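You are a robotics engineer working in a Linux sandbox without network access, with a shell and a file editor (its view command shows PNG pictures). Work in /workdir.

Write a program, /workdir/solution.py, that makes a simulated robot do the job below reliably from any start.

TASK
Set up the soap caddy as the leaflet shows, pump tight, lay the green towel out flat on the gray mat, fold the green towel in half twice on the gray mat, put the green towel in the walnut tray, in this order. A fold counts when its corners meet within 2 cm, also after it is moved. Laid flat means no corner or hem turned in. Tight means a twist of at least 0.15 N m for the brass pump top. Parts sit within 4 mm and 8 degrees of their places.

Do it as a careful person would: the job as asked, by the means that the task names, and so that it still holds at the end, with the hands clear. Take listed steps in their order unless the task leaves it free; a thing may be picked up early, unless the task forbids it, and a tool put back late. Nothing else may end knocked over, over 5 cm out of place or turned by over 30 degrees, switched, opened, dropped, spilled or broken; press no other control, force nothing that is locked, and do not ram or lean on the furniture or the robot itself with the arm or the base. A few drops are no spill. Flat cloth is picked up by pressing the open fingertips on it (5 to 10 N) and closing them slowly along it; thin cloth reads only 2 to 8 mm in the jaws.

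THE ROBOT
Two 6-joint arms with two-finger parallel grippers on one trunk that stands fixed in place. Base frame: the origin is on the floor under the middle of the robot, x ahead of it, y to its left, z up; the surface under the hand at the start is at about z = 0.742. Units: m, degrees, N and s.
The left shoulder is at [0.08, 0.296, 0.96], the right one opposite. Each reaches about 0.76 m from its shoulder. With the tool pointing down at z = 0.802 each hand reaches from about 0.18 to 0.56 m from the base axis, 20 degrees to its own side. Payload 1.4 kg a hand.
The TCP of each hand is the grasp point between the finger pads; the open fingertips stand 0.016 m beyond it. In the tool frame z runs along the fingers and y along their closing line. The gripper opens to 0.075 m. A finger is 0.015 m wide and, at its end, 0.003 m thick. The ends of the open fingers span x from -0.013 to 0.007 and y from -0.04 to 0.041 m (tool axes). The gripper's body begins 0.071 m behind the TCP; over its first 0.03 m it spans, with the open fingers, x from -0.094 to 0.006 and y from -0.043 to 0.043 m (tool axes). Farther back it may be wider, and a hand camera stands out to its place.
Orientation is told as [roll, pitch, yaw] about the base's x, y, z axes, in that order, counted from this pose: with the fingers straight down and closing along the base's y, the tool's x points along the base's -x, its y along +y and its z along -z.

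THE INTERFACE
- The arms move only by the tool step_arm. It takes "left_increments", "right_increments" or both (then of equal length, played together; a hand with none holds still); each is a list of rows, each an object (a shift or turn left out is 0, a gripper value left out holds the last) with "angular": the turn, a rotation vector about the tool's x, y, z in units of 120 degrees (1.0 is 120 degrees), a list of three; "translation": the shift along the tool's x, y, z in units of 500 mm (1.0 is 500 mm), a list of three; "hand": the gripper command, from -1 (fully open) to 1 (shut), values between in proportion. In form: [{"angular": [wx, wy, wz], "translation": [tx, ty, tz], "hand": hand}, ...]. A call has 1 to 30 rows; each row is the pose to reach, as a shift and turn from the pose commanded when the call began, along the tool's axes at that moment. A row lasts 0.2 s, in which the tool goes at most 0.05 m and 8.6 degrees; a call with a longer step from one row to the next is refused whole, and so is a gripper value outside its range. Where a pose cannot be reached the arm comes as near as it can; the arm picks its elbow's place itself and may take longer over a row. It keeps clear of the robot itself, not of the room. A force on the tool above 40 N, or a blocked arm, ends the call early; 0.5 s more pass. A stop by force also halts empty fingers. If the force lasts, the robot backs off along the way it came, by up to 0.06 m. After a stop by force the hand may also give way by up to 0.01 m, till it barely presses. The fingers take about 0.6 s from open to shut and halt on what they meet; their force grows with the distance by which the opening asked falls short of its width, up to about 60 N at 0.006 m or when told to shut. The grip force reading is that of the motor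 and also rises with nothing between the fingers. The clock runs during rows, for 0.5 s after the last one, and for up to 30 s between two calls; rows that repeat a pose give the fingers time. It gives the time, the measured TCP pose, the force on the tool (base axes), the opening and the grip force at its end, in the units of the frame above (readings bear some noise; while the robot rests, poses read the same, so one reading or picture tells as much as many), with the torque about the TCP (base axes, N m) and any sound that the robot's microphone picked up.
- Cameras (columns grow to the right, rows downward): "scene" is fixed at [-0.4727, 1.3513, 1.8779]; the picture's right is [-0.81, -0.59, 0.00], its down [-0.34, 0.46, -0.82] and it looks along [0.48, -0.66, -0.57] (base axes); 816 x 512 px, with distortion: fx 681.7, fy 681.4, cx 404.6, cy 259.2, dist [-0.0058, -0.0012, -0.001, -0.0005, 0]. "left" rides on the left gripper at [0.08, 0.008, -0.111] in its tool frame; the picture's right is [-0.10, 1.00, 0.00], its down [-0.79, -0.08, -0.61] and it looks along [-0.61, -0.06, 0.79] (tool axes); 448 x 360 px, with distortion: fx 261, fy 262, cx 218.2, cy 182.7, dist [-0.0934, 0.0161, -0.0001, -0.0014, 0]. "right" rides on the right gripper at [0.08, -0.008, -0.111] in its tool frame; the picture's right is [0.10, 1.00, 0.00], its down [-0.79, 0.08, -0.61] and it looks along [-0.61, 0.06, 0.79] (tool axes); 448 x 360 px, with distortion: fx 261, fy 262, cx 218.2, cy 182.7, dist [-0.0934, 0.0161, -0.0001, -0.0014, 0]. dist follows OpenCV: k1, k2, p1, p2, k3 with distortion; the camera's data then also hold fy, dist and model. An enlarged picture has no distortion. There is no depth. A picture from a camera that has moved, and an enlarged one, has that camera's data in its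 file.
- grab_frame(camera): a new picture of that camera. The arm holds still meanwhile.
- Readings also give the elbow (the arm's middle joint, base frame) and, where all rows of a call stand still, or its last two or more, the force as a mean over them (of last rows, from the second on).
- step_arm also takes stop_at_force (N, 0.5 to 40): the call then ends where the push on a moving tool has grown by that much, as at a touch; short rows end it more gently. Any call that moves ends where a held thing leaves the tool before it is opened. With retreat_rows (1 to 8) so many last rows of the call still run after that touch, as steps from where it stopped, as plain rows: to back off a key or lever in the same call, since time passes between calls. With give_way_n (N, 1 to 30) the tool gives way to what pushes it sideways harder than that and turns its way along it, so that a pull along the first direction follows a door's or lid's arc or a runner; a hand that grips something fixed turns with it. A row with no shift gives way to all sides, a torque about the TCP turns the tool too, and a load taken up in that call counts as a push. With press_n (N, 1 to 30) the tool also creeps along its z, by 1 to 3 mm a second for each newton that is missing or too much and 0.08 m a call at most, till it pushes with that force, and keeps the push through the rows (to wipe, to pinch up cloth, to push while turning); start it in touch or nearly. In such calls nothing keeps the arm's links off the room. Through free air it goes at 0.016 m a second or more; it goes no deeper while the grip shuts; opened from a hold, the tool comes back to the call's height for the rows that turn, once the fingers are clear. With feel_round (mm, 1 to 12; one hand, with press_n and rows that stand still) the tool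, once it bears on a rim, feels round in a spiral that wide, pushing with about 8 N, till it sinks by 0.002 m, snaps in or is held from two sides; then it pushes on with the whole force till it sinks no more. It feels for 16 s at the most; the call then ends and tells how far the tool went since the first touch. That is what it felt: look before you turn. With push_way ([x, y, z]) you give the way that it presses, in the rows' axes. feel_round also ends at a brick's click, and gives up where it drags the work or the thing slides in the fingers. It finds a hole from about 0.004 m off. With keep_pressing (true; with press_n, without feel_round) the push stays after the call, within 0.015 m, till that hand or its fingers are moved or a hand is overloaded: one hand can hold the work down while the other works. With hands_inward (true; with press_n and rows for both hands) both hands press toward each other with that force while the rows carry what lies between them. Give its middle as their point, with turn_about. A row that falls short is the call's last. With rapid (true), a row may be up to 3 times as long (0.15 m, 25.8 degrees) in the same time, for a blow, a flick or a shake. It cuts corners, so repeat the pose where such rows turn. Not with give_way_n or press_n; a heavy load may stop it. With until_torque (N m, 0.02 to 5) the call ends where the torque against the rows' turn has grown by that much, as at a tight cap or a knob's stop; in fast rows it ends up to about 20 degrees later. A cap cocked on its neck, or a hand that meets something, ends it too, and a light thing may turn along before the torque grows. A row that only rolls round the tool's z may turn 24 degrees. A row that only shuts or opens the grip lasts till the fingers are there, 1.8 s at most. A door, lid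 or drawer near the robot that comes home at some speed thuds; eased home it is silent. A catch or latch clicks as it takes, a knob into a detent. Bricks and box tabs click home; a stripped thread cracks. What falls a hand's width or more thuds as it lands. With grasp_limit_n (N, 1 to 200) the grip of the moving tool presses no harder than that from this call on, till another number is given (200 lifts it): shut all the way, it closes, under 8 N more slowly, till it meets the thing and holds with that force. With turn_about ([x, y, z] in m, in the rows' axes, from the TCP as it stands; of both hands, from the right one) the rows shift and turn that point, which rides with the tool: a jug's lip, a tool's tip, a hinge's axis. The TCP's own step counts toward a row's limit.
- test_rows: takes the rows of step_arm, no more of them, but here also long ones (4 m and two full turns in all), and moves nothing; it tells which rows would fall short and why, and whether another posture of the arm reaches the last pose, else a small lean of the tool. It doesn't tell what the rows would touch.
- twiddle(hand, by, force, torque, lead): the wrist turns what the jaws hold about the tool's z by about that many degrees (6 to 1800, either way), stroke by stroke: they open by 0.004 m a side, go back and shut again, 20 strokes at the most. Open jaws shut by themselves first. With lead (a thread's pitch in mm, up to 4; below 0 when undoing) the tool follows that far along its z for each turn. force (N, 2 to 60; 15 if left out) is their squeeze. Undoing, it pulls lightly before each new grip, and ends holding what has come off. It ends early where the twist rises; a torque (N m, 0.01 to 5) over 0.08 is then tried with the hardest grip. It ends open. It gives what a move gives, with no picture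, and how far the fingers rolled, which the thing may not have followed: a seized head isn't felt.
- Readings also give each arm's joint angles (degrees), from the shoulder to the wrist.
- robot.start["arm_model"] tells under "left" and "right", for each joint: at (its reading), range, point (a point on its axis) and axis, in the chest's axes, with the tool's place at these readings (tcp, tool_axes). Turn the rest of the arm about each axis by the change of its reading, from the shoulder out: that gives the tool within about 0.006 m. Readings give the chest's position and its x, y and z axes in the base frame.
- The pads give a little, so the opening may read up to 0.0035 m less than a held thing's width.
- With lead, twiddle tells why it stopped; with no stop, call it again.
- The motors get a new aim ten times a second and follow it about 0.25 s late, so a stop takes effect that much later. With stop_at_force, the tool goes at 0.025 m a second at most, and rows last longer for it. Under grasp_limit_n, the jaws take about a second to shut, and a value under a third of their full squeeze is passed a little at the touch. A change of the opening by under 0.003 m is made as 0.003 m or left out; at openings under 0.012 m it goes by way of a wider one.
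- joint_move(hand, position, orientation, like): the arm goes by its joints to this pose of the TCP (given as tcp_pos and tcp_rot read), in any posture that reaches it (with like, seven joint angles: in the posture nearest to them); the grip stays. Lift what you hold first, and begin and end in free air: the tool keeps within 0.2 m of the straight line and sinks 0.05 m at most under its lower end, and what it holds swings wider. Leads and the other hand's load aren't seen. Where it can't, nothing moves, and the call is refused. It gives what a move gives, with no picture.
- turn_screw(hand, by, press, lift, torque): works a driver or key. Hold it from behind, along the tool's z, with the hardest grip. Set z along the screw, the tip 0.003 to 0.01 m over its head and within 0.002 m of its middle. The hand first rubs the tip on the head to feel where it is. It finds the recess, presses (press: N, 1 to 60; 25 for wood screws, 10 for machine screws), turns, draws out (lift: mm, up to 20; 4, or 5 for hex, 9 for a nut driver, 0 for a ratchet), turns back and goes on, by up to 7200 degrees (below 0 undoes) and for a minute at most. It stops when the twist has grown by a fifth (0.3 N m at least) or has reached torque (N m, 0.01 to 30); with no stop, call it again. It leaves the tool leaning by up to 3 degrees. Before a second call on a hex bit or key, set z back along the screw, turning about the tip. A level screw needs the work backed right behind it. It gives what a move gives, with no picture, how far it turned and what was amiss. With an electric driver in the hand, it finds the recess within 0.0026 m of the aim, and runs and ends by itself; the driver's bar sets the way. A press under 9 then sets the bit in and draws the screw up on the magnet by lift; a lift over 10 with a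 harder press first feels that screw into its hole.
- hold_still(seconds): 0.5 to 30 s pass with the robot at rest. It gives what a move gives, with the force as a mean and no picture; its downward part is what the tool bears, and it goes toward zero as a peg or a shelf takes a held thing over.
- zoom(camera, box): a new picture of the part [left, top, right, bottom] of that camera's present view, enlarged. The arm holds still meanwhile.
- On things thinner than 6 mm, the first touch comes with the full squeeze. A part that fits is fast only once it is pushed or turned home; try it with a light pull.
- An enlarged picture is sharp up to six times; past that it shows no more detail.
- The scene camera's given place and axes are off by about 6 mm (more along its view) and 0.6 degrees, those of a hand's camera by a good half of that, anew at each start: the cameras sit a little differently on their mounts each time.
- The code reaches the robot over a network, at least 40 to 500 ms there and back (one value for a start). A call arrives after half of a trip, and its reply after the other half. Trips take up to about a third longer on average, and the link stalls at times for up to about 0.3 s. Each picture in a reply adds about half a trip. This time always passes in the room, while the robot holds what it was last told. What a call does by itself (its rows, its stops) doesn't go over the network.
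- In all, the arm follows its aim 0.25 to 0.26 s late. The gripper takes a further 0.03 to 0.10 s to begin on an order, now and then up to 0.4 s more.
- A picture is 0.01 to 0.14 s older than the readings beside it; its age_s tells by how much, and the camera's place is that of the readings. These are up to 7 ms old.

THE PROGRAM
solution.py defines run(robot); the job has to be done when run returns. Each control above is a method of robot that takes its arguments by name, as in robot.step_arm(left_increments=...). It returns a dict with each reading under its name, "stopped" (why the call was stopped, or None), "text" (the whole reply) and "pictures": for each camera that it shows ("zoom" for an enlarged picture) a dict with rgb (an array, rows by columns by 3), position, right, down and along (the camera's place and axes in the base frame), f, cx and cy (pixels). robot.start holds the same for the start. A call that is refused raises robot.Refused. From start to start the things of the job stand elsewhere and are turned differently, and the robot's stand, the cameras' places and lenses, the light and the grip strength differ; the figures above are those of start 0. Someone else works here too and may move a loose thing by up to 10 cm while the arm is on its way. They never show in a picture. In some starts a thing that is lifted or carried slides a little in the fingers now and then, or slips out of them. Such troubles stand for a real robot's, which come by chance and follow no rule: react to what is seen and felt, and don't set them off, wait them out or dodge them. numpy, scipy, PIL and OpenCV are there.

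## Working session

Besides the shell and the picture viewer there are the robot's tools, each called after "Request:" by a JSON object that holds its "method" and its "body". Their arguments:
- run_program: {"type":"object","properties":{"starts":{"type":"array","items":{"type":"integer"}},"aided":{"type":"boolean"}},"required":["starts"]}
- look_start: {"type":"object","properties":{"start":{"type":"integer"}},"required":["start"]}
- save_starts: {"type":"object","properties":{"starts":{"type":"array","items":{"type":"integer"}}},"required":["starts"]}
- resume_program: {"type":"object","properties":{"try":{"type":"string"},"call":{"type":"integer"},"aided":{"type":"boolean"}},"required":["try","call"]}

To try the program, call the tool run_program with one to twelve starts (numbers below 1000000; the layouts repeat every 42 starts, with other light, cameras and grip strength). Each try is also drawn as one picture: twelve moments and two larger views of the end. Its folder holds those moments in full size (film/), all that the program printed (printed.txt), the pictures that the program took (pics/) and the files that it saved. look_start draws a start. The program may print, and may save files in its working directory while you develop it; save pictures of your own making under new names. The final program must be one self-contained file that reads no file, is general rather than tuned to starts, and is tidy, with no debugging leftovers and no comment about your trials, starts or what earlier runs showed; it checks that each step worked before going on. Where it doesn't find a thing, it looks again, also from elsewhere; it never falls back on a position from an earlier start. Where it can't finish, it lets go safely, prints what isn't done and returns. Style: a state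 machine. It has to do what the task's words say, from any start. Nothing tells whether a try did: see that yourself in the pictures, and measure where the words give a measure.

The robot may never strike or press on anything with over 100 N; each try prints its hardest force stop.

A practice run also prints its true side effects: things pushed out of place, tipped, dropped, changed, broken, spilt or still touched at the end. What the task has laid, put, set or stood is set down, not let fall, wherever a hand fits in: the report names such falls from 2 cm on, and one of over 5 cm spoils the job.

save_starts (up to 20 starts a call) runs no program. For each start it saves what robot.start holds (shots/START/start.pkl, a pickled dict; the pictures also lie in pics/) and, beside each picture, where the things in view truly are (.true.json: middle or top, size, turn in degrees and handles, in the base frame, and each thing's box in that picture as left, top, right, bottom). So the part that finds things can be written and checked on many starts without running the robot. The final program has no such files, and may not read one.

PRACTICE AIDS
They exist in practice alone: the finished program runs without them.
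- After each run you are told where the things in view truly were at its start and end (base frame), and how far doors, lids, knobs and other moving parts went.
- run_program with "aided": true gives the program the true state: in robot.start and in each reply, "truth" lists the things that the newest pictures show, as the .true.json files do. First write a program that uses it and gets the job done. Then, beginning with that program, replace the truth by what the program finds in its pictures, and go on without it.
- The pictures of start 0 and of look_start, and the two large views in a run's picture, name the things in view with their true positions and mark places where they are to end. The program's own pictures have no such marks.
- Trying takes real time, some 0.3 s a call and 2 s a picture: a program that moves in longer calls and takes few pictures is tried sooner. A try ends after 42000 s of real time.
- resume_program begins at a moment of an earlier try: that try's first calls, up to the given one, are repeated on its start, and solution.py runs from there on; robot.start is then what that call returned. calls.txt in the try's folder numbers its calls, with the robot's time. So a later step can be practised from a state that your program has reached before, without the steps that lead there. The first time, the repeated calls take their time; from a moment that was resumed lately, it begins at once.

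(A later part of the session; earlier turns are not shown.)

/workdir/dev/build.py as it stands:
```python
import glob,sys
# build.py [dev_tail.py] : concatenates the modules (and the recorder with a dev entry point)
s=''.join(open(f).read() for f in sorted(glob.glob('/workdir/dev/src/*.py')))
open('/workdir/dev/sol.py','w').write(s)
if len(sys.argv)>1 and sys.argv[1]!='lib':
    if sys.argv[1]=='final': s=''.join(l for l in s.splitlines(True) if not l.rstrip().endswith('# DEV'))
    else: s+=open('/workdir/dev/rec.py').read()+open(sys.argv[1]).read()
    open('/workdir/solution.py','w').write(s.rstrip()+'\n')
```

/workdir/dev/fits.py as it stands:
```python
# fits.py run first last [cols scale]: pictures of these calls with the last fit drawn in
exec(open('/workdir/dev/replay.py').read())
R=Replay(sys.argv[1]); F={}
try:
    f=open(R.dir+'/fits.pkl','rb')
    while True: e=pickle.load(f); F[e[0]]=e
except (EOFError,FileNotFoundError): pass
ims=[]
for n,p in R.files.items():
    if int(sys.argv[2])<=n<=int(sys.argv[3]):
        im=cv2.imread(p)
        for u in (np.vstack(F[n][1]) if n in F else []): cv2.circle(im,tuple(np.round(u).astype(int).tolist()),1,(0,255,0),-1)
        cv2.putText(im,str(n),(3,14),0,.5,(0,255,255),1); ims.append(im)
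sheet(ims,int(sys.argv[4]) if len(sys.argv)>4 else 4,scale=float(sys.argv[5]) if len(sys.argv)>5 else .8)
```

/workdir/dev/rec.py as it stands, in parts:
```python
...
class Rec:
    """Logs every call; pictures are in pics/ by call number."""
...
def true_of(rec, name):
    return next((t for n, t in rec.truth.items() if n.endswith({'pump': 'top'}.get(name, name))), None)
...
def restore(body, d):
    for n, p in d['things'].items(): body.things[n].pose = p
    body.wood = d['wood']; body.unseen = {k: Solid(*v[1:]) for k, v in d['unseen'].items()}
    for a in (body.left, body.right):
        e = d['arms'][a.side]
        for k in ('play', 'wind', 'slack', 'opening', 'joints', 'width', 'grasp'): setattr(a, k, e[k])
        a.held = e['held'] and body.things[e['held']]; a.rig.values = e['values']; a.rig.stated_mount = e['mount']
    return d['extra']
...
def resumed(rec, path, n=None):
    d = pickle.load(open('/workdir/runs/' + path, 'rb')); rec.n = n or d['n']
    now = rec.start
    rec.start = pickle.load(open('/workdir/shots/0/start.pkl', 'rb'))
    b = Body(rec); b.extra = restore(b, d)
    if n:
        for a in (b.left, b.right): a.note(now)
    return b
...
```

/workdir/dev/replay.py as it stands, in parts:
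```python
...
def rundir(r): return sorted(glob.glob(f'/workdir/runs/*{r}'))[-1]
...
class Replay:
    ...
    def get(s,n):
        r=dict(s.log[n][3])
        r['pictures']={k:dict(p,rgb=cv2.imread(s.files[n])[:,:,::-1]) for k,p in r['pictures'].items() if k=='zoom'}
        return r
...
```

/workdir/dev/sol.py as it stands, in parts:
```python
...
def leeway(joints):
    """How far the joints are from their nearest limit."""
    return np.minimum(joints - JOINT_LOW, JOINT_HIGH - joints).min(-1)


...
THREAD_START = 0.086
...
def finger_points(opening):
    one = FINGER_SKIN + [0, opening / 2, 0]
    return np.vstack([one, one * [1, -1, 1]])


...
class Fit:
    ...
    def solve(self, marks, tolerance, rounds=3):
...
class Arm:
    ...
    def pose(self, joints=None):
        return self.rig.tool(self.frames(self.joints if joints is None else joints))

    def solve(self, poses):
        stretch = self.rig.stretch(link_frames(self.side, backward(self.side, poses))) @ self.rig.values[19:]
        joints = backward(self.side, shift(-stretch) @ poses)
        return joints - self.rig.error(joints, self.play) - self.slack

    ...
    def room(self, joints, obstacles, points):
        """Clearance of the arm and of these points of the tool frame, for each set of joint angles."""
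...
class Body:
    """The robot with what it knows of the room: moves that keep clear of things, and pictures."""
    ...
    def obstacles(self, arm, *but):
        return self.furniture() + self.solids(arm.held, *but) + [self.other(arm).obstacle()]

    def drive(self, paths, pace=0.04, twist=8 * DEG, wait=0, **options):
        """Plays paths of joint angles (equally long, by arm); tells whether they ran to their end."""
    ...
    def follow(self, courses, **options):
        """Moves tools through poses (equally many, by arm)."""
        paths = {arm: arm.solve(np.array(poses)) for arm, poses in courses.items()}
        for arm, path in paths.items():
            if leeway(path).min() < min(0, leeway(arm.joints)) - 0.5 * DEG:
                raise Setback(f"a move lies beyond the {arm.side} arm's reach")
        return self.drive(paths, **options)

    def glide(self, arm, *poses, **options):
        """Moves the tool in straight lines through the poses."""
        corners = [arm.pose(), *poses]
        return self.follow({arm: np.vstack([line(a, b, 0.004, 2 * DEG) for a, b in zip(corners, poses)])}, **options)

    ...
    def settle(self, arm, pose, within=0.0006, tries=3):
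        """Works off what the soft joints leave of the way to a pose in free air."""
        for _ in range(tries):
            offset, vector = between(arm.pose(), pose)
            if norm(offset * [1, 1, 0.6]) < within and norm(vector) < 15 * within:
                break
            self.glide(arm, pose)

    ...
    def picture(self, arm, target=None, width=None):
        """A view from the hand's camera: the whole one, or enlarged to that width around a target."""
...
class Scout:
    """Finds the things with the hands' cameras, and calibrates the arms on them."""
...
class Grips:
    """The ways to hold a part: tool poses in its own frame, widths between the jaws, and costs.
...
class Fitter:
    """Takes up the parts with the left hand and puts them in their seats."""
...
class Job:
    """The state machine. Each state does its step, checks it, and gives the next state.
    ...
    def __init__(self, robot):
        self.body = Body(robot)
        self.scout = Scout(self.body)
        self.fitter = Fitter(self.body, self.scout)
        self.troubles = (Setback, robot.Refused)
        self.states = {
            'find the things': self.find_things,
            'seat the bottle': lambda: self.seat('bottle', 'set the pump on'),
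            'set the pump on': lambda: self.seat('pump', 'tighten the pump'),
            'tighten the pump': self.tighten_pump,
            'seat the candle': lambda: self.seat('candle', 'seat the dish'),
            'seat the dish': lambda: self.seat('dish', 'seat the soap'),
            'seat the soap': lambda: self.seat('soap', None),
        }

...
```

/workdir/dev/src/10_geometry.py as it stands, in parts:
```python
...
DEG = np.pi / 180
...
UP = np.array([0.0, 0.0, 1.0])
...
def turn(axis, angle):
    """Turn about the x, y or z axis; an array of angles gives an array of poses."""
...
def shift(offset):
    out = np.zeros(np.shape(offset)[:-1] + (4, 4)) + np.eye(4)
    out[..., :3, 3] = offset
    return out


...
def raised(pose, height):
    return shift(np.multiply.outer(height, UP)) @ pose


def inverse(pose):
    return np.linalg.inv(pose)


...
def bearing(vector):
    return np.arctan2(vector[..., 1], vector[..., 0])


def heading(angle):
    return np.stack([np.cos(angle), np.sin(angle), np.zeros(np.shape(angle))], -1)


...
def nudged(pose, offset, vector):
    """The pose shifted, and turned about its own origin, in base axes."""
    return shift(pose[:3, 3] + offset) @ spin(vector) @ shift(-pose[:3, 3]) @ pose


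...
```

```bash
cd /workdir/dev && cat > lg.py <<'E'
import pickle,numpy as np,sys
np.set_printoptions(precision=1,suppress=True,linewidth=200)
def load(p):
    f=open(p,'rb'); out=[]
    try:
        while 1: out.append(pickle.load(f))
    except EOFError: return out
def log(run): return {n:(name,kw,q) for n,name,kw,q in load(f'/workdir/runs/{run}/log.pkl')}
def fits(run): return load(f'/workdir/runs/{run}/fits.pkl')
def tr(q,name): return next((t for t in q.get('truth') or [] if t['name'].endswith(name)),None)
E
python - <<'E'
from lg import *
L=log('024_start19'); F=fits('024_start19')
for n in (142,180,219,254,292):
    print(n,L[n][2]['clock']-L[n-1][2]['clock'],L[n-1][2]['left_contact_force'],L[n][2]['left_contact_force'])
    m=max(k for k in L if k<n and L[k][0]=='zoom')
    g=tr(L[m][2],'top'); P=[f for f in F if f[0]==m][-1][5]
    c=np.array(g['centre']); a=np.radians(g['yaw'])
    print('   est-true',(P['pump']@[.009,0,.0044,1])[:3]*1e3-c*1e3,g['tilt'],np.degrees(P['pump'][:2,2]),'bottle',P['bottle'][:3,3]*1e3,tr(L[m][2],'bottle'))
print(L[180][2]['text'][:1500]); print(L[180][1])
E
python fits.py 024_start19 165 220 4 0.55
```

```text
142 16.899999999999977 [0.0, 1.1, 7.3] [3.7, 6.3, 6.5]
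   est-true [-0.9  1.2  6.3] 4 [-0.  -0.5] bottle [383.9 494.6 748.1] {'name': 'square soap bottle', 'centre': [0.383, 0.494, 0.793], 'size': [0.05, 0.05, 0.09], 'yaw': -90.0, 'tilt': 0, 'foot_top_z': [0.748, 0.838]}
180 16.899999999999977 [2.3, 2.2, 5.9] [-4.4, -2.7, 4.2]
   est-true [ 0.4 -0.2  0.4] 1 [-0.1 -0.3] bottle [383.9 494.6 748.1] {'name': 'square soap bottle', 'centre': [0.383, 0.494, 0.793], 'size': [0.05, 0.05, 0.09], 'yaw': -90.0, 'tilt': 0, 'foot_top_z': [0.748, 0.838]}
219 17.299999999999955 [-0.2, -0.7, 4.5] [-3.9, -2.5, 6.3]
   est-true [ 0.8  0.2 -2.3] 1 [2.8 1.5] bottle [383.9 494.6 748.1] {'name': 'square soap bottle', 'centre': [0.383, 0.494, 0.793], 'size': [0.05, 0.05, 0.09], 'yaw': -90.0, 'tilt': 0, 'foot_top_z': [0.748, 0.838]}
254 17.299999999999955 [-2.9, -2.6, 2.5] [-1.1, -1.7, 6.5]
   est-true [ 0.4  0.1 -1.1] 1 [-0.7 -0.5] bottle [383.9 494.6 748.1] {'name': 'square soap bottle', 'centre': [0.383, 0.494, 0.793], 'size': [0.05, 0.05, 0.09], 'yaw': -90.0, 'tilt': 0, 'foot_top_z': [0.748, 0.838]}
292 17.19999999999999 [0.9, 0.1, 3.9] [-2.6, -1.0, 5.8]
   est-true [-0.1  0.7 -0.1] 1 [-0.   0.2] bottle [383.9 494.6 748.1] {'name': 'square soap bottle', 'centre': [0.383, 0.494, 0.793], 'size': [0.05, 0.05, 0.09], 'yaw': -90.0, 'tilt': 0, 'foot_top_z': [0.748, 0.838]}
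clock: 277.9
left_tcp_pos: [0.3858, 0.5, 0.858]
left_tcp_rot: [-1.8, -10.7, 36.0]
left_contact_force: [-4.4, -2.7, 4.2]
left_mean force: [0.08, -0.06, 7.37]
left_wrist_torque: [0.11, 0.11, -0.05]
left_grip_width: 0.0291
left_gripper_force: 40.9
left_joint angles: [-32.4, 28.2, 0.0, 96.5, 44.4, 88.8, 3.4]
left_elbow: [0.182, 0.3781, 1.1931]
right_tcp_pos: [0.3196, -0.2896, 0.9915]
right_tcp_rot: [-0.5, -10.0, 2.7]
right_contact_force: [3.1, 1.3, 2.7]
right_mean force: [3.74, 1.35, 2.17]
right_wrist_torque: [-0.06, 0.06, -0.05]
right_grip_width: 0.0749
right_gripper_force: 0.1
right_joint angles: [2.7, -2.3, 0.0, 103.4, 68.9, 90.5, -0.1]
right_elbow: [0.069, -0.2999, 1.2242]
left joints allow a turn about the tool's z of: [120.0, -110.0]
the left tool went since the first touch: [0.0, -0.0006, 0.0]
chest position: [-0.0, -0.0003, 0.96]
chest axes: [[1.0, 0.0, 0.0001], [0.0, 1.0, 0.0001], [-0.0001, -0.0001, 1.0]]
{'left_increments': [{'translation': [2.220446049250313e-16, 0.0, 0.0], 'angular': [-2.8197288109553576e-18, 3.403517953609148e-18, -1.8013495306614906e-18], 'hand': 1.0}, {'translation': [2.220446049250313e-16, 0.0, 0.0], 'angular': [-2.8197288109553576e-18, 3.403517953609148e-18, -1.8013495306614906e-18], 'hand': 1.0}, {'translation': [2.220446049250313e-16, 0.0, 0.0], 'angular': [-2.8197288109553576e-18, 3.403517953609148e-18, -1.8013495306614906e-18], 'hand': 1.0}, {'translation': [2.220446049250313e-16, 0.0, 0.0], 'angular': [-2.8197288109553576e-18, 3.403517953609148e-18, -1.8013495306614906e-18], 'hand': 1.0}], 'press_n': 5, 'feel_round': 4, 'push_way': [0.10200024446511399, -0.005143231001966726, 0.994771077838473]}
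```

View /workdir/dev/a.png

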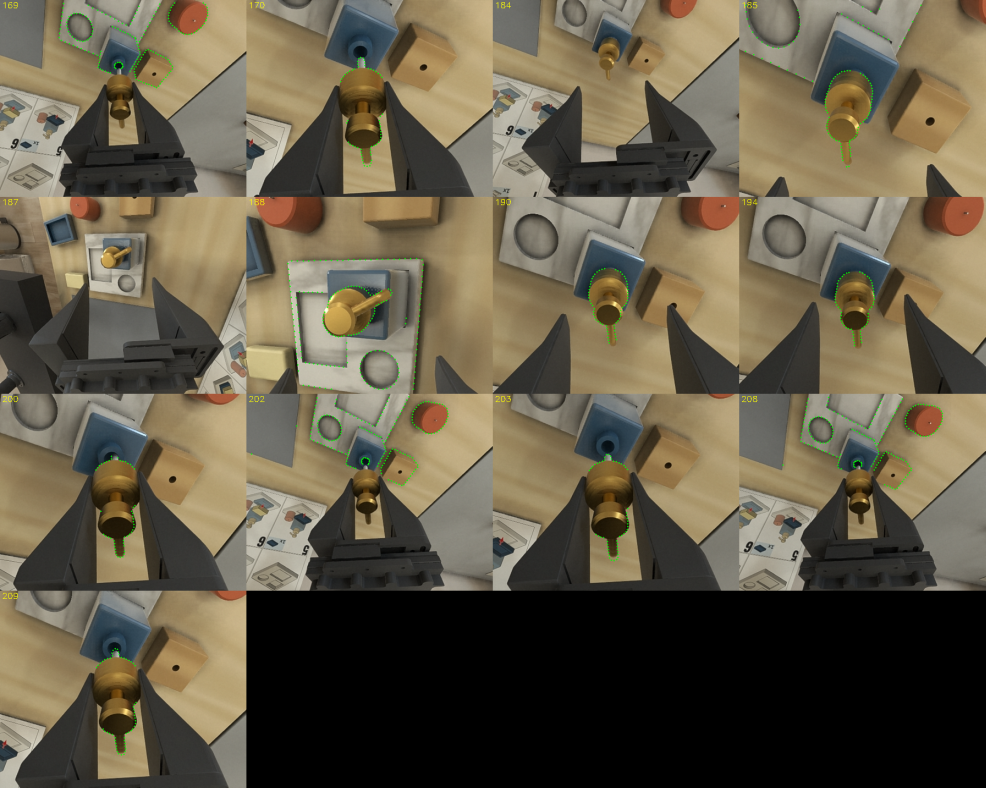

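```bash
cd /workdir/dev && cat > t_a.py <<'E'
def tp(rec,b):
    b.picture(b.left); g=true_of(rec,'pump')
    return (np.array(g['centre'])-.009*heading(g['yaw']*DEG))*1e3-[383.3,494.2,838],true_of(rec,'bottle')['centre'][2]
def main(rec):
    b=resumed(rec,'024_start19/cp_72.pkl',179); arm=b.left; arm.opening=0
    home=raised(arm.pose(),-.004); rng=np.random.default_rng(1)
    for k in range(10):
        e0=tp(rec,b); t0=rec.clock; mode=k%2
        zs=[]
        if mode==0:
            for r in (.002,.0035,.005,.0065):
                a=np.arange(1,17)*np.pi/8
                b.follow({arm:shift(heading(a)*r-.003*UP)@home},pace=.0015+r/4)
                zs.append(arm.pose()[2,3]-home[2,3])
                if zs[-1]<.0005: break
        else:
            b.drive({arm:[arm.joints]},wait=3,press_n=3,feel_round=11,push_way=(-arm.pose()[2,:3]).tolist()); zs.append(arm.pose()[2,3]-home[2,3])
        print('!!',mode,e0,'->',tp(rec,b),np.array(zs)*1e3,round(rec.clock-t0))
        P=shift(heading(rng.uniform(0,6.3))*.0022)@home
        b.glide(arm,nudged(arm.pose(),0*UP,.25*UP)); b.glide(arm,nudged(home,.009*UP,.25*UP)); b.glide(arm,raised(P,.008)); b.settle(arm,raised(P,.008)); b.glide(arm,raised(P,-.002),pace=.004)
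E
python build.py t_a.py
```

```text
(no output)
```

Request:
{"method": "resume_program", "body": {"try": "024_start19", "call": 179, "aided": true}}

```text
start 19: the program ran to its end; ended at 486 s after 107 calls; force stops 0; side effects: soap pump is still touched; picture: runs/025_start19/film.png
truly, at the start (base frame, m): square soap bottle middle [0.176, 0.631, 0.785], turned 9.0 degrees; votive candle middle [0.294, 0.575, 0.765], turned 88.0 degrees; soap dish middle [0.206, 0.536, 0.749], turned 12.0 degrees; guest soap middle [0.236, 0.412, 0.751], turned 1.0 degrees; brass pump top middle [0.351, 0.57, 0.759], turned -7.0 degrees; green towel middle [0.53, -0.187, 0.762], its own corners [[0.528, -0.093, 0.743], [0.472, -0.185, 0.743], [0.465, -0.245, 0.766], [0.588, -0.112, 0.743]], 33% lying open; gray mat top [0.355, 0.155, 0.742], turned -90.0 degrees; walnut tray top [0.294, -0.233, 0.746], turned -74.0 degrees; marble soap caddy middle [0.35, 0.46, 0.751], turned -90.0 degrees; walnut tray middle [0.294, -0.233, 0.751], turned -74.0 degrees; pump stand middle [0.399, 0.583, 0.76], turned -90.0 degrees
truly, at the end (base frame, m): square soap bottle middle [0.38, 0.495, 0.793], turned -87.0 degrees; votive candle middle [0.294, 0.575, 0.765], turned 88.0 degrees; soap dish middle [0.206, 0.536, 0.749], turned 12.0 degrees; guest soap middle [0.236, 0.412, 0.751], turned 1.0 degrees; brass pump top middle [0.392, 0.495, 0.842], turned 12.0 degrees; green towel middle [0.53, -0.187, 0.762], its own corners [[0.528, -0.093, 0.743], [0.472, -0.185, 0.743], [0.465, -0.245, 0.766], [0.588, -0.112, 0.743]], 33% lying open; gray mat top [0.355, 0.155, 0.742], turned -90.0 degrees; walnut tray top [0.294, -0.233, 0.746], turned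 -74.0 degrees; marble soap caddy middle [0.349, 0.46, 0.751], turned -87.0 degrees; pump stand middle [0.399, 0.583, 0.76], turned -90.0 degrees; walnut tray middle [0.294, -0.233, 0.751], turned -74.0 degrees; soap caddy leaflet middle [0.695, 0.258, 0.873], turned -90.0 degrees
!! 0 (array([ 0.8, -1.6,  4. ]), 0.793) -> (array([2.9, 0.3, 4. ]), 0.793) [3.9 3.1 2.6 2. ] 18
!! 1 (array([-2.2, -0.4,  5. ]), 0.793) -> (array([-2.2,  0.6,  5. ]), 0.793) [3.2] 17
!! 0 (array([-0.2, -1.4,  4. ]), 0.793) -> (array([ 2.8, -0.4,  4. ]), 0.793) [3.7 2.9 2.5 1.9] 18
!! 1 (array([2.8, 2.6, 4. ]), 0.793) -> (array([-1.2,  2.6,  4. ]), 0.793) [3.1] 17
!! 0 (array([ 1.8, -1.4,  4. ]), 0.793) -> (array([ 2.8, -0.4,  4. ]), 0.793) [3.  2.4 2.  1.4] 17
!! 1 (array([-0.2,  0.6,  0. ]), 0.793) -> (array([-2.2,  3.6,  1. ]), 0.794) [0.1] 17
!! 0 (array([-2.8,  0.9,  0. ]), 0.793) -> (array([-1.8,  0.9,  0. ]), 0.793) [0.2] 5
!! 1 (array([ 0.2, -2.1,  4. ]), 0.793) -> (array([-0.8, -2.1,  5. ]), 0.793) [3.8] 17
!! 0 (array([-1.8,  0.9,  0. ]), 0.793) -> (array([-0.8,  0.9,  0. ]), 0.793) [-0.1] 5
!! 1 (array([-3.2,  0.2,  2. ]), 0.795) -> (array([-6.1,  1.1,  1. ]), 0.794) [-0.3] 18
```

```bash
cd /workdir/dev && cat > t_a.py <<'E'
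def tp(rec,b):
    b.picture(b.left); g=true_of(rec,'pump'); c=np.array(true_of(rec,'bottle')['centre'])
    return (np.array(g['centre'])-.009*heading(g['yaw']*DEG)-c-[0,0,.045])*1e3
def main(rec):
    b=resumed(rec,'024_start19/cp_72.pkl',179); arm=b.left; arm.opening=0
    f=open('/workdir/runs/024_start19/fits.pkl','rb')
    while 1:
        e=pickle.load(f)
        if e[0]==170: grasp=inverse(e[2])@e[5]['pump']; seat=shift(e[5]['bottle'][:3,3]+THREAD_START*UP)@turn('z',bearing(e[5]['pump'][:3,0])); break
    rng=np.random.default_rng(1)
    for k in range(12):
        goal=shift(heading(rng.uniform(0,6.3))*.002)@seat; way=heading(rng.uniform(0,6.3)); th=(8,12)[k%2]*DEG
        T=lambda side,h,t: nudged(goal,side*way+h*UP,np.cross(UP,way)*t)@inverse(grasp)
        b.glide(arm,nudged(arm.pose(),0*UP,.25*UP)); b.glide(arm,nudged(T(0,.012,0),0*UP,.25*UP)); b.glide(arm,T(0,.008,0)); b.settle(arm,T(0,.008,0))
        e0=tp(rec,b); t0=rec.clock
        b.glide(arm,T(.004,.008,th),T(.004,-.002,th),T(-.006,-.004,th),T(-.005,-.005,0),T(0,-.004,0),pace=.002,twist=2*DEG)
        print('!!',k%2,e0,'->',tp(rec,b),round((arm.pose()-T(0,0,0))[2,3]*1e3,1),round(rec.clock-t0))
E
python build.py t_a.py
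```

```text
(no output)
```

Request:
{"method": "resume_program", "body": {"try": "024_start19", "call": 179, "aided": true}}

```text
start 19: the program ran to its end; ended at 429 s after 115 calls; force stops 0; side effects: soap pump is still touched; picture: runs/026_start19/film.png
truly, at the start (base frame, m): square soap bottle middle [0.176, 0.631, 0.785], turned 9.0 degrees; votive candle middle [0.294, 0.575, 0.765], turned 88.0 degrees; soap dish middle [0.206, 0.536, 0.749], turned 12.0 degrees; guest soap middle [0.236, 0.412, 0.751], turned 1.0 degrees; brass pump top middle [0.351, 0.57, 0.759], turned -7.0 degrees; green towel middle [0.53, -0.187, 0.762], its own corners [[0.528, -0.093, 0.743], [0.472, -0.185, 0.743], [0.465, -0.245, 0.766], [0.588, -0.112, 0.743]], 33% lying open; gray mat top [0.355, 0.155, 0.742], turned -90.0 degrees; walnut tray top [0.294, -0.233, 0.746], turned -74.0 degrees; marble soap caddy middle [0.35, 0.46, 0.751], turned -90.0 degrees; walnut tray middle [0.294, -0.233, 0.751], turned -74.0 degrees; pump stand middle [0.399, 0.583, 0.76], turned -90.0 degrees
truly, at the end (base frame, m): square soap bottle middle [0.373, 0.492, 0.793], turned -64.0 degrees; votive candle middle [0.294, 0.575, 0.765], turned 88.0 degrees; soap dish middle [0.206, 0.536, 0.749], turned 12.0 degrees; guest soap middle [0.236, 0.412, 0.751], turned 1.0 degrees; brass pump top middle [0.385, 0.494, 0.841], turned 5.0 degrees; green towel middle [0.53, -0.187, 0.762], its own corners [[0.528, -0.093, 0.743], [0.472, -0.185, 0.743], [0.465, -0.245, 0.766], [0.588, -0.112, 0.743]], 33% lying open; gray mat top [0.355, 0.155, 0.742], turned -90.0 degrees; walnut tray top [0.294, -0.233, 0.746], turned -74.0 degrees; marble soap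 caddy middle [0.358, 0.447, 0.751], turned -64.0 degrees; pump stand middle [0.399, 0.583, 0.76], turned -90.0 degrees; walnut tray middle [0.294, -0.233, 0.751], turned -74.0 degrees; soap caddy leaflet middle [0.695, 0.258, 0.873], turned -90.0 degrees
!! 0 [1.2 1.5 9. ] -> [-0.9  0.6  1. ] -0.6 7
!! 1 [ 2.5 -1.1  8. ] -> [ 1.5 -1.1  5. ] 3.6 9
!! 0 [ 1.5 -1.1  9. ] -> [1.5 0.1 1. ] 0.0 8
!! 1 [ 4.3 -1.3  8. ] -> [ 2.3 -0.2 -1. ] 1.4 9
!! 0 [ 3.  -0.9  8. ] -> [ 4.  -0.8  4. ] 3.3 7
!! 1 [ 4.  -1.9  8. ] -> [ 3.   1.1 -1. ] 1.1 8
!! 0 [ 4.   2.5 -1. ] -> [ 3.   2.4 -0. ] 2.3 8
!! 1 [6.  1.4 8. ] -> [4.  1.5 3. ] 2.7 9
!! 0 [5.  0.4 4. ] -> [4.  3.4 3. ] 4.0 8
!! 1 [6.  2.4 6. ] -> [3.  1.4 3. ] 2.7 9
!! 0 [ 6.  -0.6  8. ] -> [4.  1.4 3. ] 2.8 7
!! 1 [5.  0.4 9. ] -> [3.  1.2 3. ] 2.5 8
```

```bash
cd /workdir/dev
cat > o5.py <<'E'
import sys,pickle,glob
exec(open('sol.py').read()+open('rec.py').read())
class R: start=pickle.load(open('/workdir/shots/0/start.pkl','rb'))
def world(run,cp=None):
    fs=sorted(glob.glob(f'/workdir/runs/{run}/cp_*.pkl'),key=lambda s:int(s.split('_')[-1][:-4]))
    b=Body(R); restore(b,pickle.load(open(fs[-1] if cp is None else f'/workdir/runs/{run}/cp_{cp}.pkl','rb'))); return b
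E
cat > o6.py <<'E'
exec(open('o5.py').read())
b=world('024_start5'); s=Scout(b); f=Fitter(b,s); p=b.things['pump']; arm=b.left
np.set_printoptions(precision=3)
print(p.pose,b.things['leaflet'].pose[:3,3],b.unseen.keys())
print([ (j['range']) for j in R.start['arm_model']['left']['joints']] if 'joints' in R.start['arm_model']['left'] else R.start['arm_model']['left'])
np.set_printoptions(precision=1)
g=Grips(p); T=p.pose@g.poses
for k in range(len(T)-72,len(T)):
    J=arm.solve(raised(T[k],np.array([0,.025,.06])))
    if T[k,2,2]<-.1 and leeway(J[0])>-15*DEG: print(k,g.costs[k],round(np.arccos(-T[k,2,2])/DEG),J[0]/DEG,leeway(J)/DEG,arm.room(J,b.obstacles(arm,p),finger_points(.028))*1e3)
E
OMP_NUM_THREADS=1 python o6.py
```

```text
[[-0.97  -0.223 -0.1    0.717]
 [-0.139  0.169  0.976  0.353]
 [-0.201  0.96  -0.195  0.759]
 [ 0.     0.     0.     1.   ]] [0.748 0.06  0.74 ] dict_keys(['right'])
{'at': [11.43, 6.79, 0.0, 101.86, 71.26, 90.22, 11.35], 'range': [[-148.0, 173.0], [-88.0, 118.0], [0.0, 0.0], [2.0, 175.0], [-88.0, 88.0], [2.0, 178.0], [-118.0, 118.0]], 'point': [[0.06, 0.3, -0.0409], [0.0796, 0.296, 0.0], [0.0796, 0.296, 0.0], [0.1102, 0.2898, 0.2622], [0.3565, 0.24, 0.2406], [0.3954, 0.2322, 0.1667], [0.3567, 0.2402, 0.1313]], 'axis': [[0.0, 0.0, -1.0], [0.1981, 0.9802, 0.0], [0.0, 0.0, 0.0], [0.1981, 0.9802, 0.0], [0.1981, 0.9802, 0.0], [0.9802, -0.1981, 0.0015], [-0.0023, -0.0035, 1.0]], 'slides': [False, False, False, False, False, False, False], 'tcp': [0.313, 0.2407, 0.0002], 'tool_axes': [[-1.0, 0.0013, -0.0023], [0.0013, 1.0, 0.0035], [0.0023, 0.0035, -1.0]]}
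3071 inf 82 [  6.5  68.3  95.1 -68.3   1.  -11.9] [19.7 22.  25.9] [-73.6 -48.6 -32.5]
3072 inf 72 [  7.2  63.   92.6 -50.7   3.5 -11.1] [37.3 40.1 44.6] [-46.8 -32.2 -32.8]
3073 4.4067737216159415 62 [  7.7  60.6  85.5 -31.2   5.7  -9.9] [54.4 58.1 61.1] [-35.2 -37.5 -37.5]
3074 2.841780048426793 53 [  8.1  61.9  73.2 -10.2   7.4  -8.2] [48.2 48.1 46.9] [-37.2 -37.1 -20.6]
3075 2.162649215014168 43 [ 8.4 68.4 53.2 13.6  8.7 -6.4] [28.2 27.  23.8] [-31.8 -23.4   1.3]
3076 2.0005972134121235 34 [ 8.5 85.4 14.2 45.8  9.6 -4.4] [-10.8 -10.8 -10.8] [-23.2  -8.2  20.7]
3077 2.0 24 [ 8.5 84.4 14.2 57.  10.  -2.5] [-10.8 -10.8 -10.8] [-12.6   6.7  28. ]
3078 2.0 16 [ 8.3 84.3 14.2 67.4 10.1 -0.5] [-10.8 -10.8 -10.8] [ 7.2 25.6 27.1]
3079 2.0 11 [ 8.1 84.9 14.2 77.   9.8  1.3] [-10.8 -10.8 -10.8] [-10.1  -7.  -10.2]
3080 2.0 14 [ 7.9 86.1 14.1 86.1  9.3  3. ] [-10.9 -10.9 -10.9] [-15.7 -16.5 -16.8]
3081 2.0 21 [ 7.6 87.7 14.1 94.6  8.6  4.5] [-10.9 -10.9 -11.1] [-20.6 -14.  -13.6]
3082 2.0 30 [  7.2  89.6  14.1 102.8   7.7   5.8] [-14.8 -16.6 -19.1] [-27.9 -18.7 -13.2]
```

```bash
cd /workdir/dev && cat replay.py | head -50; python fits.py 024_start19 118 140 4 0.6
```

```text
import sys,pickle,glob,os
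sys.path.insert(0,'/workdir/dev')
for _f in ('/workdir/dev/sol.py','/workdir/dev/rec.py'): exec(compile(open(_f).read(),_f,'exec'))
def rundir(r): return sorted(glob.glob(f'/workdir/runs/*{r}'))[-1]
def read_log(run):
    out=[]; f=open(rundir(run)+'/log.pkl','rb')
    while True:
        try: out.append(pickle.load(f))
        except EOFError: return out
class End(BaseException): pass
class Replay:
    offline=True
    class Refused(Exception): pass
    def __init__(s,run,at=None):
        s.dir=rundir(run); L=read_log(run); s.log={e[0]:e for e in L}; s.start=L[0][3]; s.n=L[0][0] if at is None else at; s.views={}
        F=sorted(glob.glob(s.dir+'/pics/*zoom.png'),key=lambda f:int(os.path.basename(f).split('_')[0])); Z=[e[0] for e in L if e[1]=='zoom']
        s.files=dict(zip(Z,F[len(F)-len(Z):]))
    def get(s,n):
        r=dict(s.log[n][3])
        r['pictures']={k:dict(p,rgb=cv2.imread(s.files[n])[:,:,::-1]) for k,p in r['pictures'].items() if k=='zoom'}
        return r
    def __getattr__(s,name):
        if name.startswith('__'): raise AttributeError(name)
        def call(**kw):
            s.n+=1
            if s.n not in s.log: raise End()
            if name=='zoom':
                while s.log[s.n][1]!='zoom':
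                    s.n+=1
                    if s.n not in s.log: raise End()
            elif s.log[s.n][1]=='zoom':
                s.n-=1; return s.get(max(k for k in s.log if k<=s.n and s.log[k][1]!='zoom'))
            return s.get(s.n)
        return call
def draw(view,things=(),k=1,text=None):
    im=cv2.resize(np.clip(view.rgb[:,:,::-1]*(.7+.3*view.free[...,None]),0,255).astype(np.uint8),None,fx=k,fy=k,interpolation=cv2.INTER_CUBIC)
    for t in things:
        if t.pose is None: continue
        P,_,_=view.outline(t,t.pose); P=P[view.shows(P,others(things,t))]
        for u in view.project(P): cv2.circle(im,tuple(np.round((u+.5)*k-.5).astype(int).tolist()),1,(0,255,0),-1)
    cv2.putText(im,str(text or getattr(view,'n','')),(3,14),0,.5,(0,255,255),1)
    return im
def sheet(ims,cols,out='/workdir/dev/a.png',scale=1):
    h=max(i.shape[0] for i in ims); w=max(i.shape[1] for i in ims); M=np.zeros((-(-len(ims)//cols)*h,cols*w,3),np.uint8)
    for k,i in enumerate(ims): M[k//cols*h:k//cols*h+i.shape[0],k%cols*w:k%cols*w+i.shape[1]]=i
    cv2.imwrite(out,cv2.resize(M,None,fx=scale,fy=scale,interpolation=cv2.INTER_AREA))
```

View /workdir/dev/a.png

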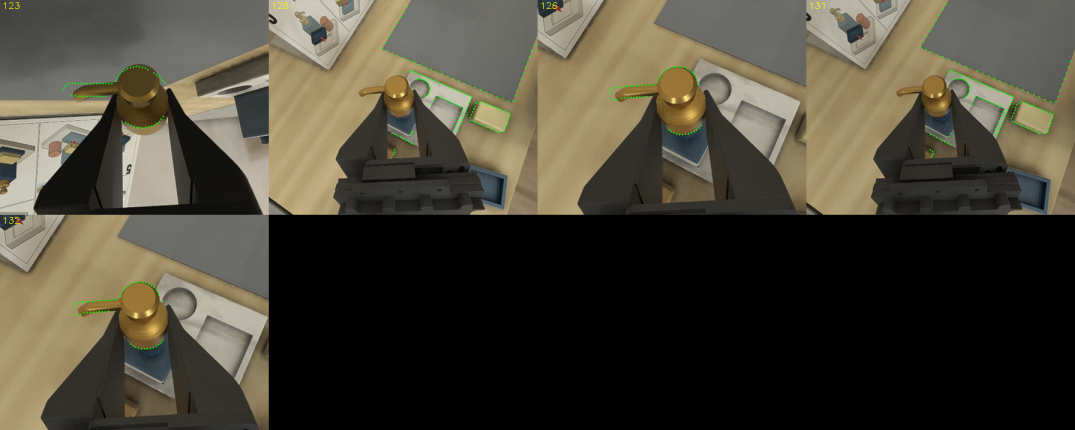

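```bash
cd /workdir/dev && cp sol.py sol_024.py && cat > o7.py <<'E'
import sys
src=open('replay.py').read().replace('dev/sol.py','dev/sol_024.py'); exec(src)
import io,contextlib
cases=[]
old=Fitter.check_hold
def hook(s):
    g=s.arm.grasp.copy(); t=s.arm.held; old(s); r=s.body.robot.robot; v=r.views[s.body.robot.n]; v.cache={}
    tr=next((x for x in r.log[r.n][3].get('truth') or [] if x['name'].endswith({'pump':'top'}.get(t.name,t.name))),None)
    cases.append(dict(run=run,n=r.n,name=t.name,first=not hasattr(s,'last') or s.last is None or np.abs(s.last-g).max()>1e-9,grasp=g,old=s.arm.grasp.copy(),truth=tr,poses={k:x.pose for k,x in s.things.items()},view={k:(x.astype(np.float16) if k in('rgb','hue','free') else x) for k,x in v.__dict__.items() if k!='rig'}))
    s.last=s.arm.grasp.copy()
Fitter.check_hold=hook
for run in ['024_start%d'%k for k in (5,15,19,23,36,39)]:
    cp=sorted(int(f.split('_')[-1][:-4]) for f in glob.glob(rundir(run)+'/cp_*'))[1]
    rec=Rec(Replay(run,cp),cp); j=Job(rec); restore(j.body,pickle.load(open(rundir(run)+f'/cp_{cp}.pkl','rb')))
    try:
        with contextlib.redirect_stdout(io.StringIO()): j.run('seat the bottle')
    except End: pass
    print(run,len(cases),rec.robot.n)
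pickle.dump(cases,open('holds.pkl','wb'))
E
OMP_NUM_THREADS=1 python o7.py
```

```text
bash:  3996 Killed                     OMP_NUM_THREADS=1 python o7.py
```

```bash
cd /workdir/dev && free -m | head -2; ps aux --sort=-rss | head -4 | cut -c1-150; sed -i 's/    s.last=s.arm.grasp.copy()/    s.last=s.arm.grasp.copy(); r.views.clear(); pickle.dump(cases.pop(),OUT); OUT.flush()/; s/^cases=\[\]/cases=[]; OUT=open("holds.pkl","wb")/; /^pickle.dump(cases/d' o7.py; OMP_NUM_THREADS=1 /usr/bin/time -v python o7.py 2>&1 | egrep "start|Maximum res|Error"
```

```text
               total        used        free      shared  buff/cache   available
Mem:            3984         236        3848          13          46        3748
USER       PID %CPU %MEM    VSZ   RSS TTY      STAT START   TIME COMMAND
root         1  0.3  0.3  65384 13172 ?        S<Ll 05:45   0:25 /process_api --firecracker-init --addr 0.0.0.0:2024 --max-ws-buffer-size 32768 --bloc
agent     4015  0.0  0.1   7112  4236 ?        R    07:35   0:00 ps aux --sort=-rss
```

```bash
cd /workdir/dev && (ulimit -v 3000000; OMP_NUM_THREADS=1 python o7.py 2>&1 | tail -22 | cut -c1-160); ls -la holds.pkl
```

```text
024_start5 0 139
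024_start15 0 168
024_start19 0 518
024_start23 0 306
024_start36 0 323
024_start39 0 415
-rw-r--r-- 1 agent agent 224990067 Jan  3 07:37 holds.pkl
```

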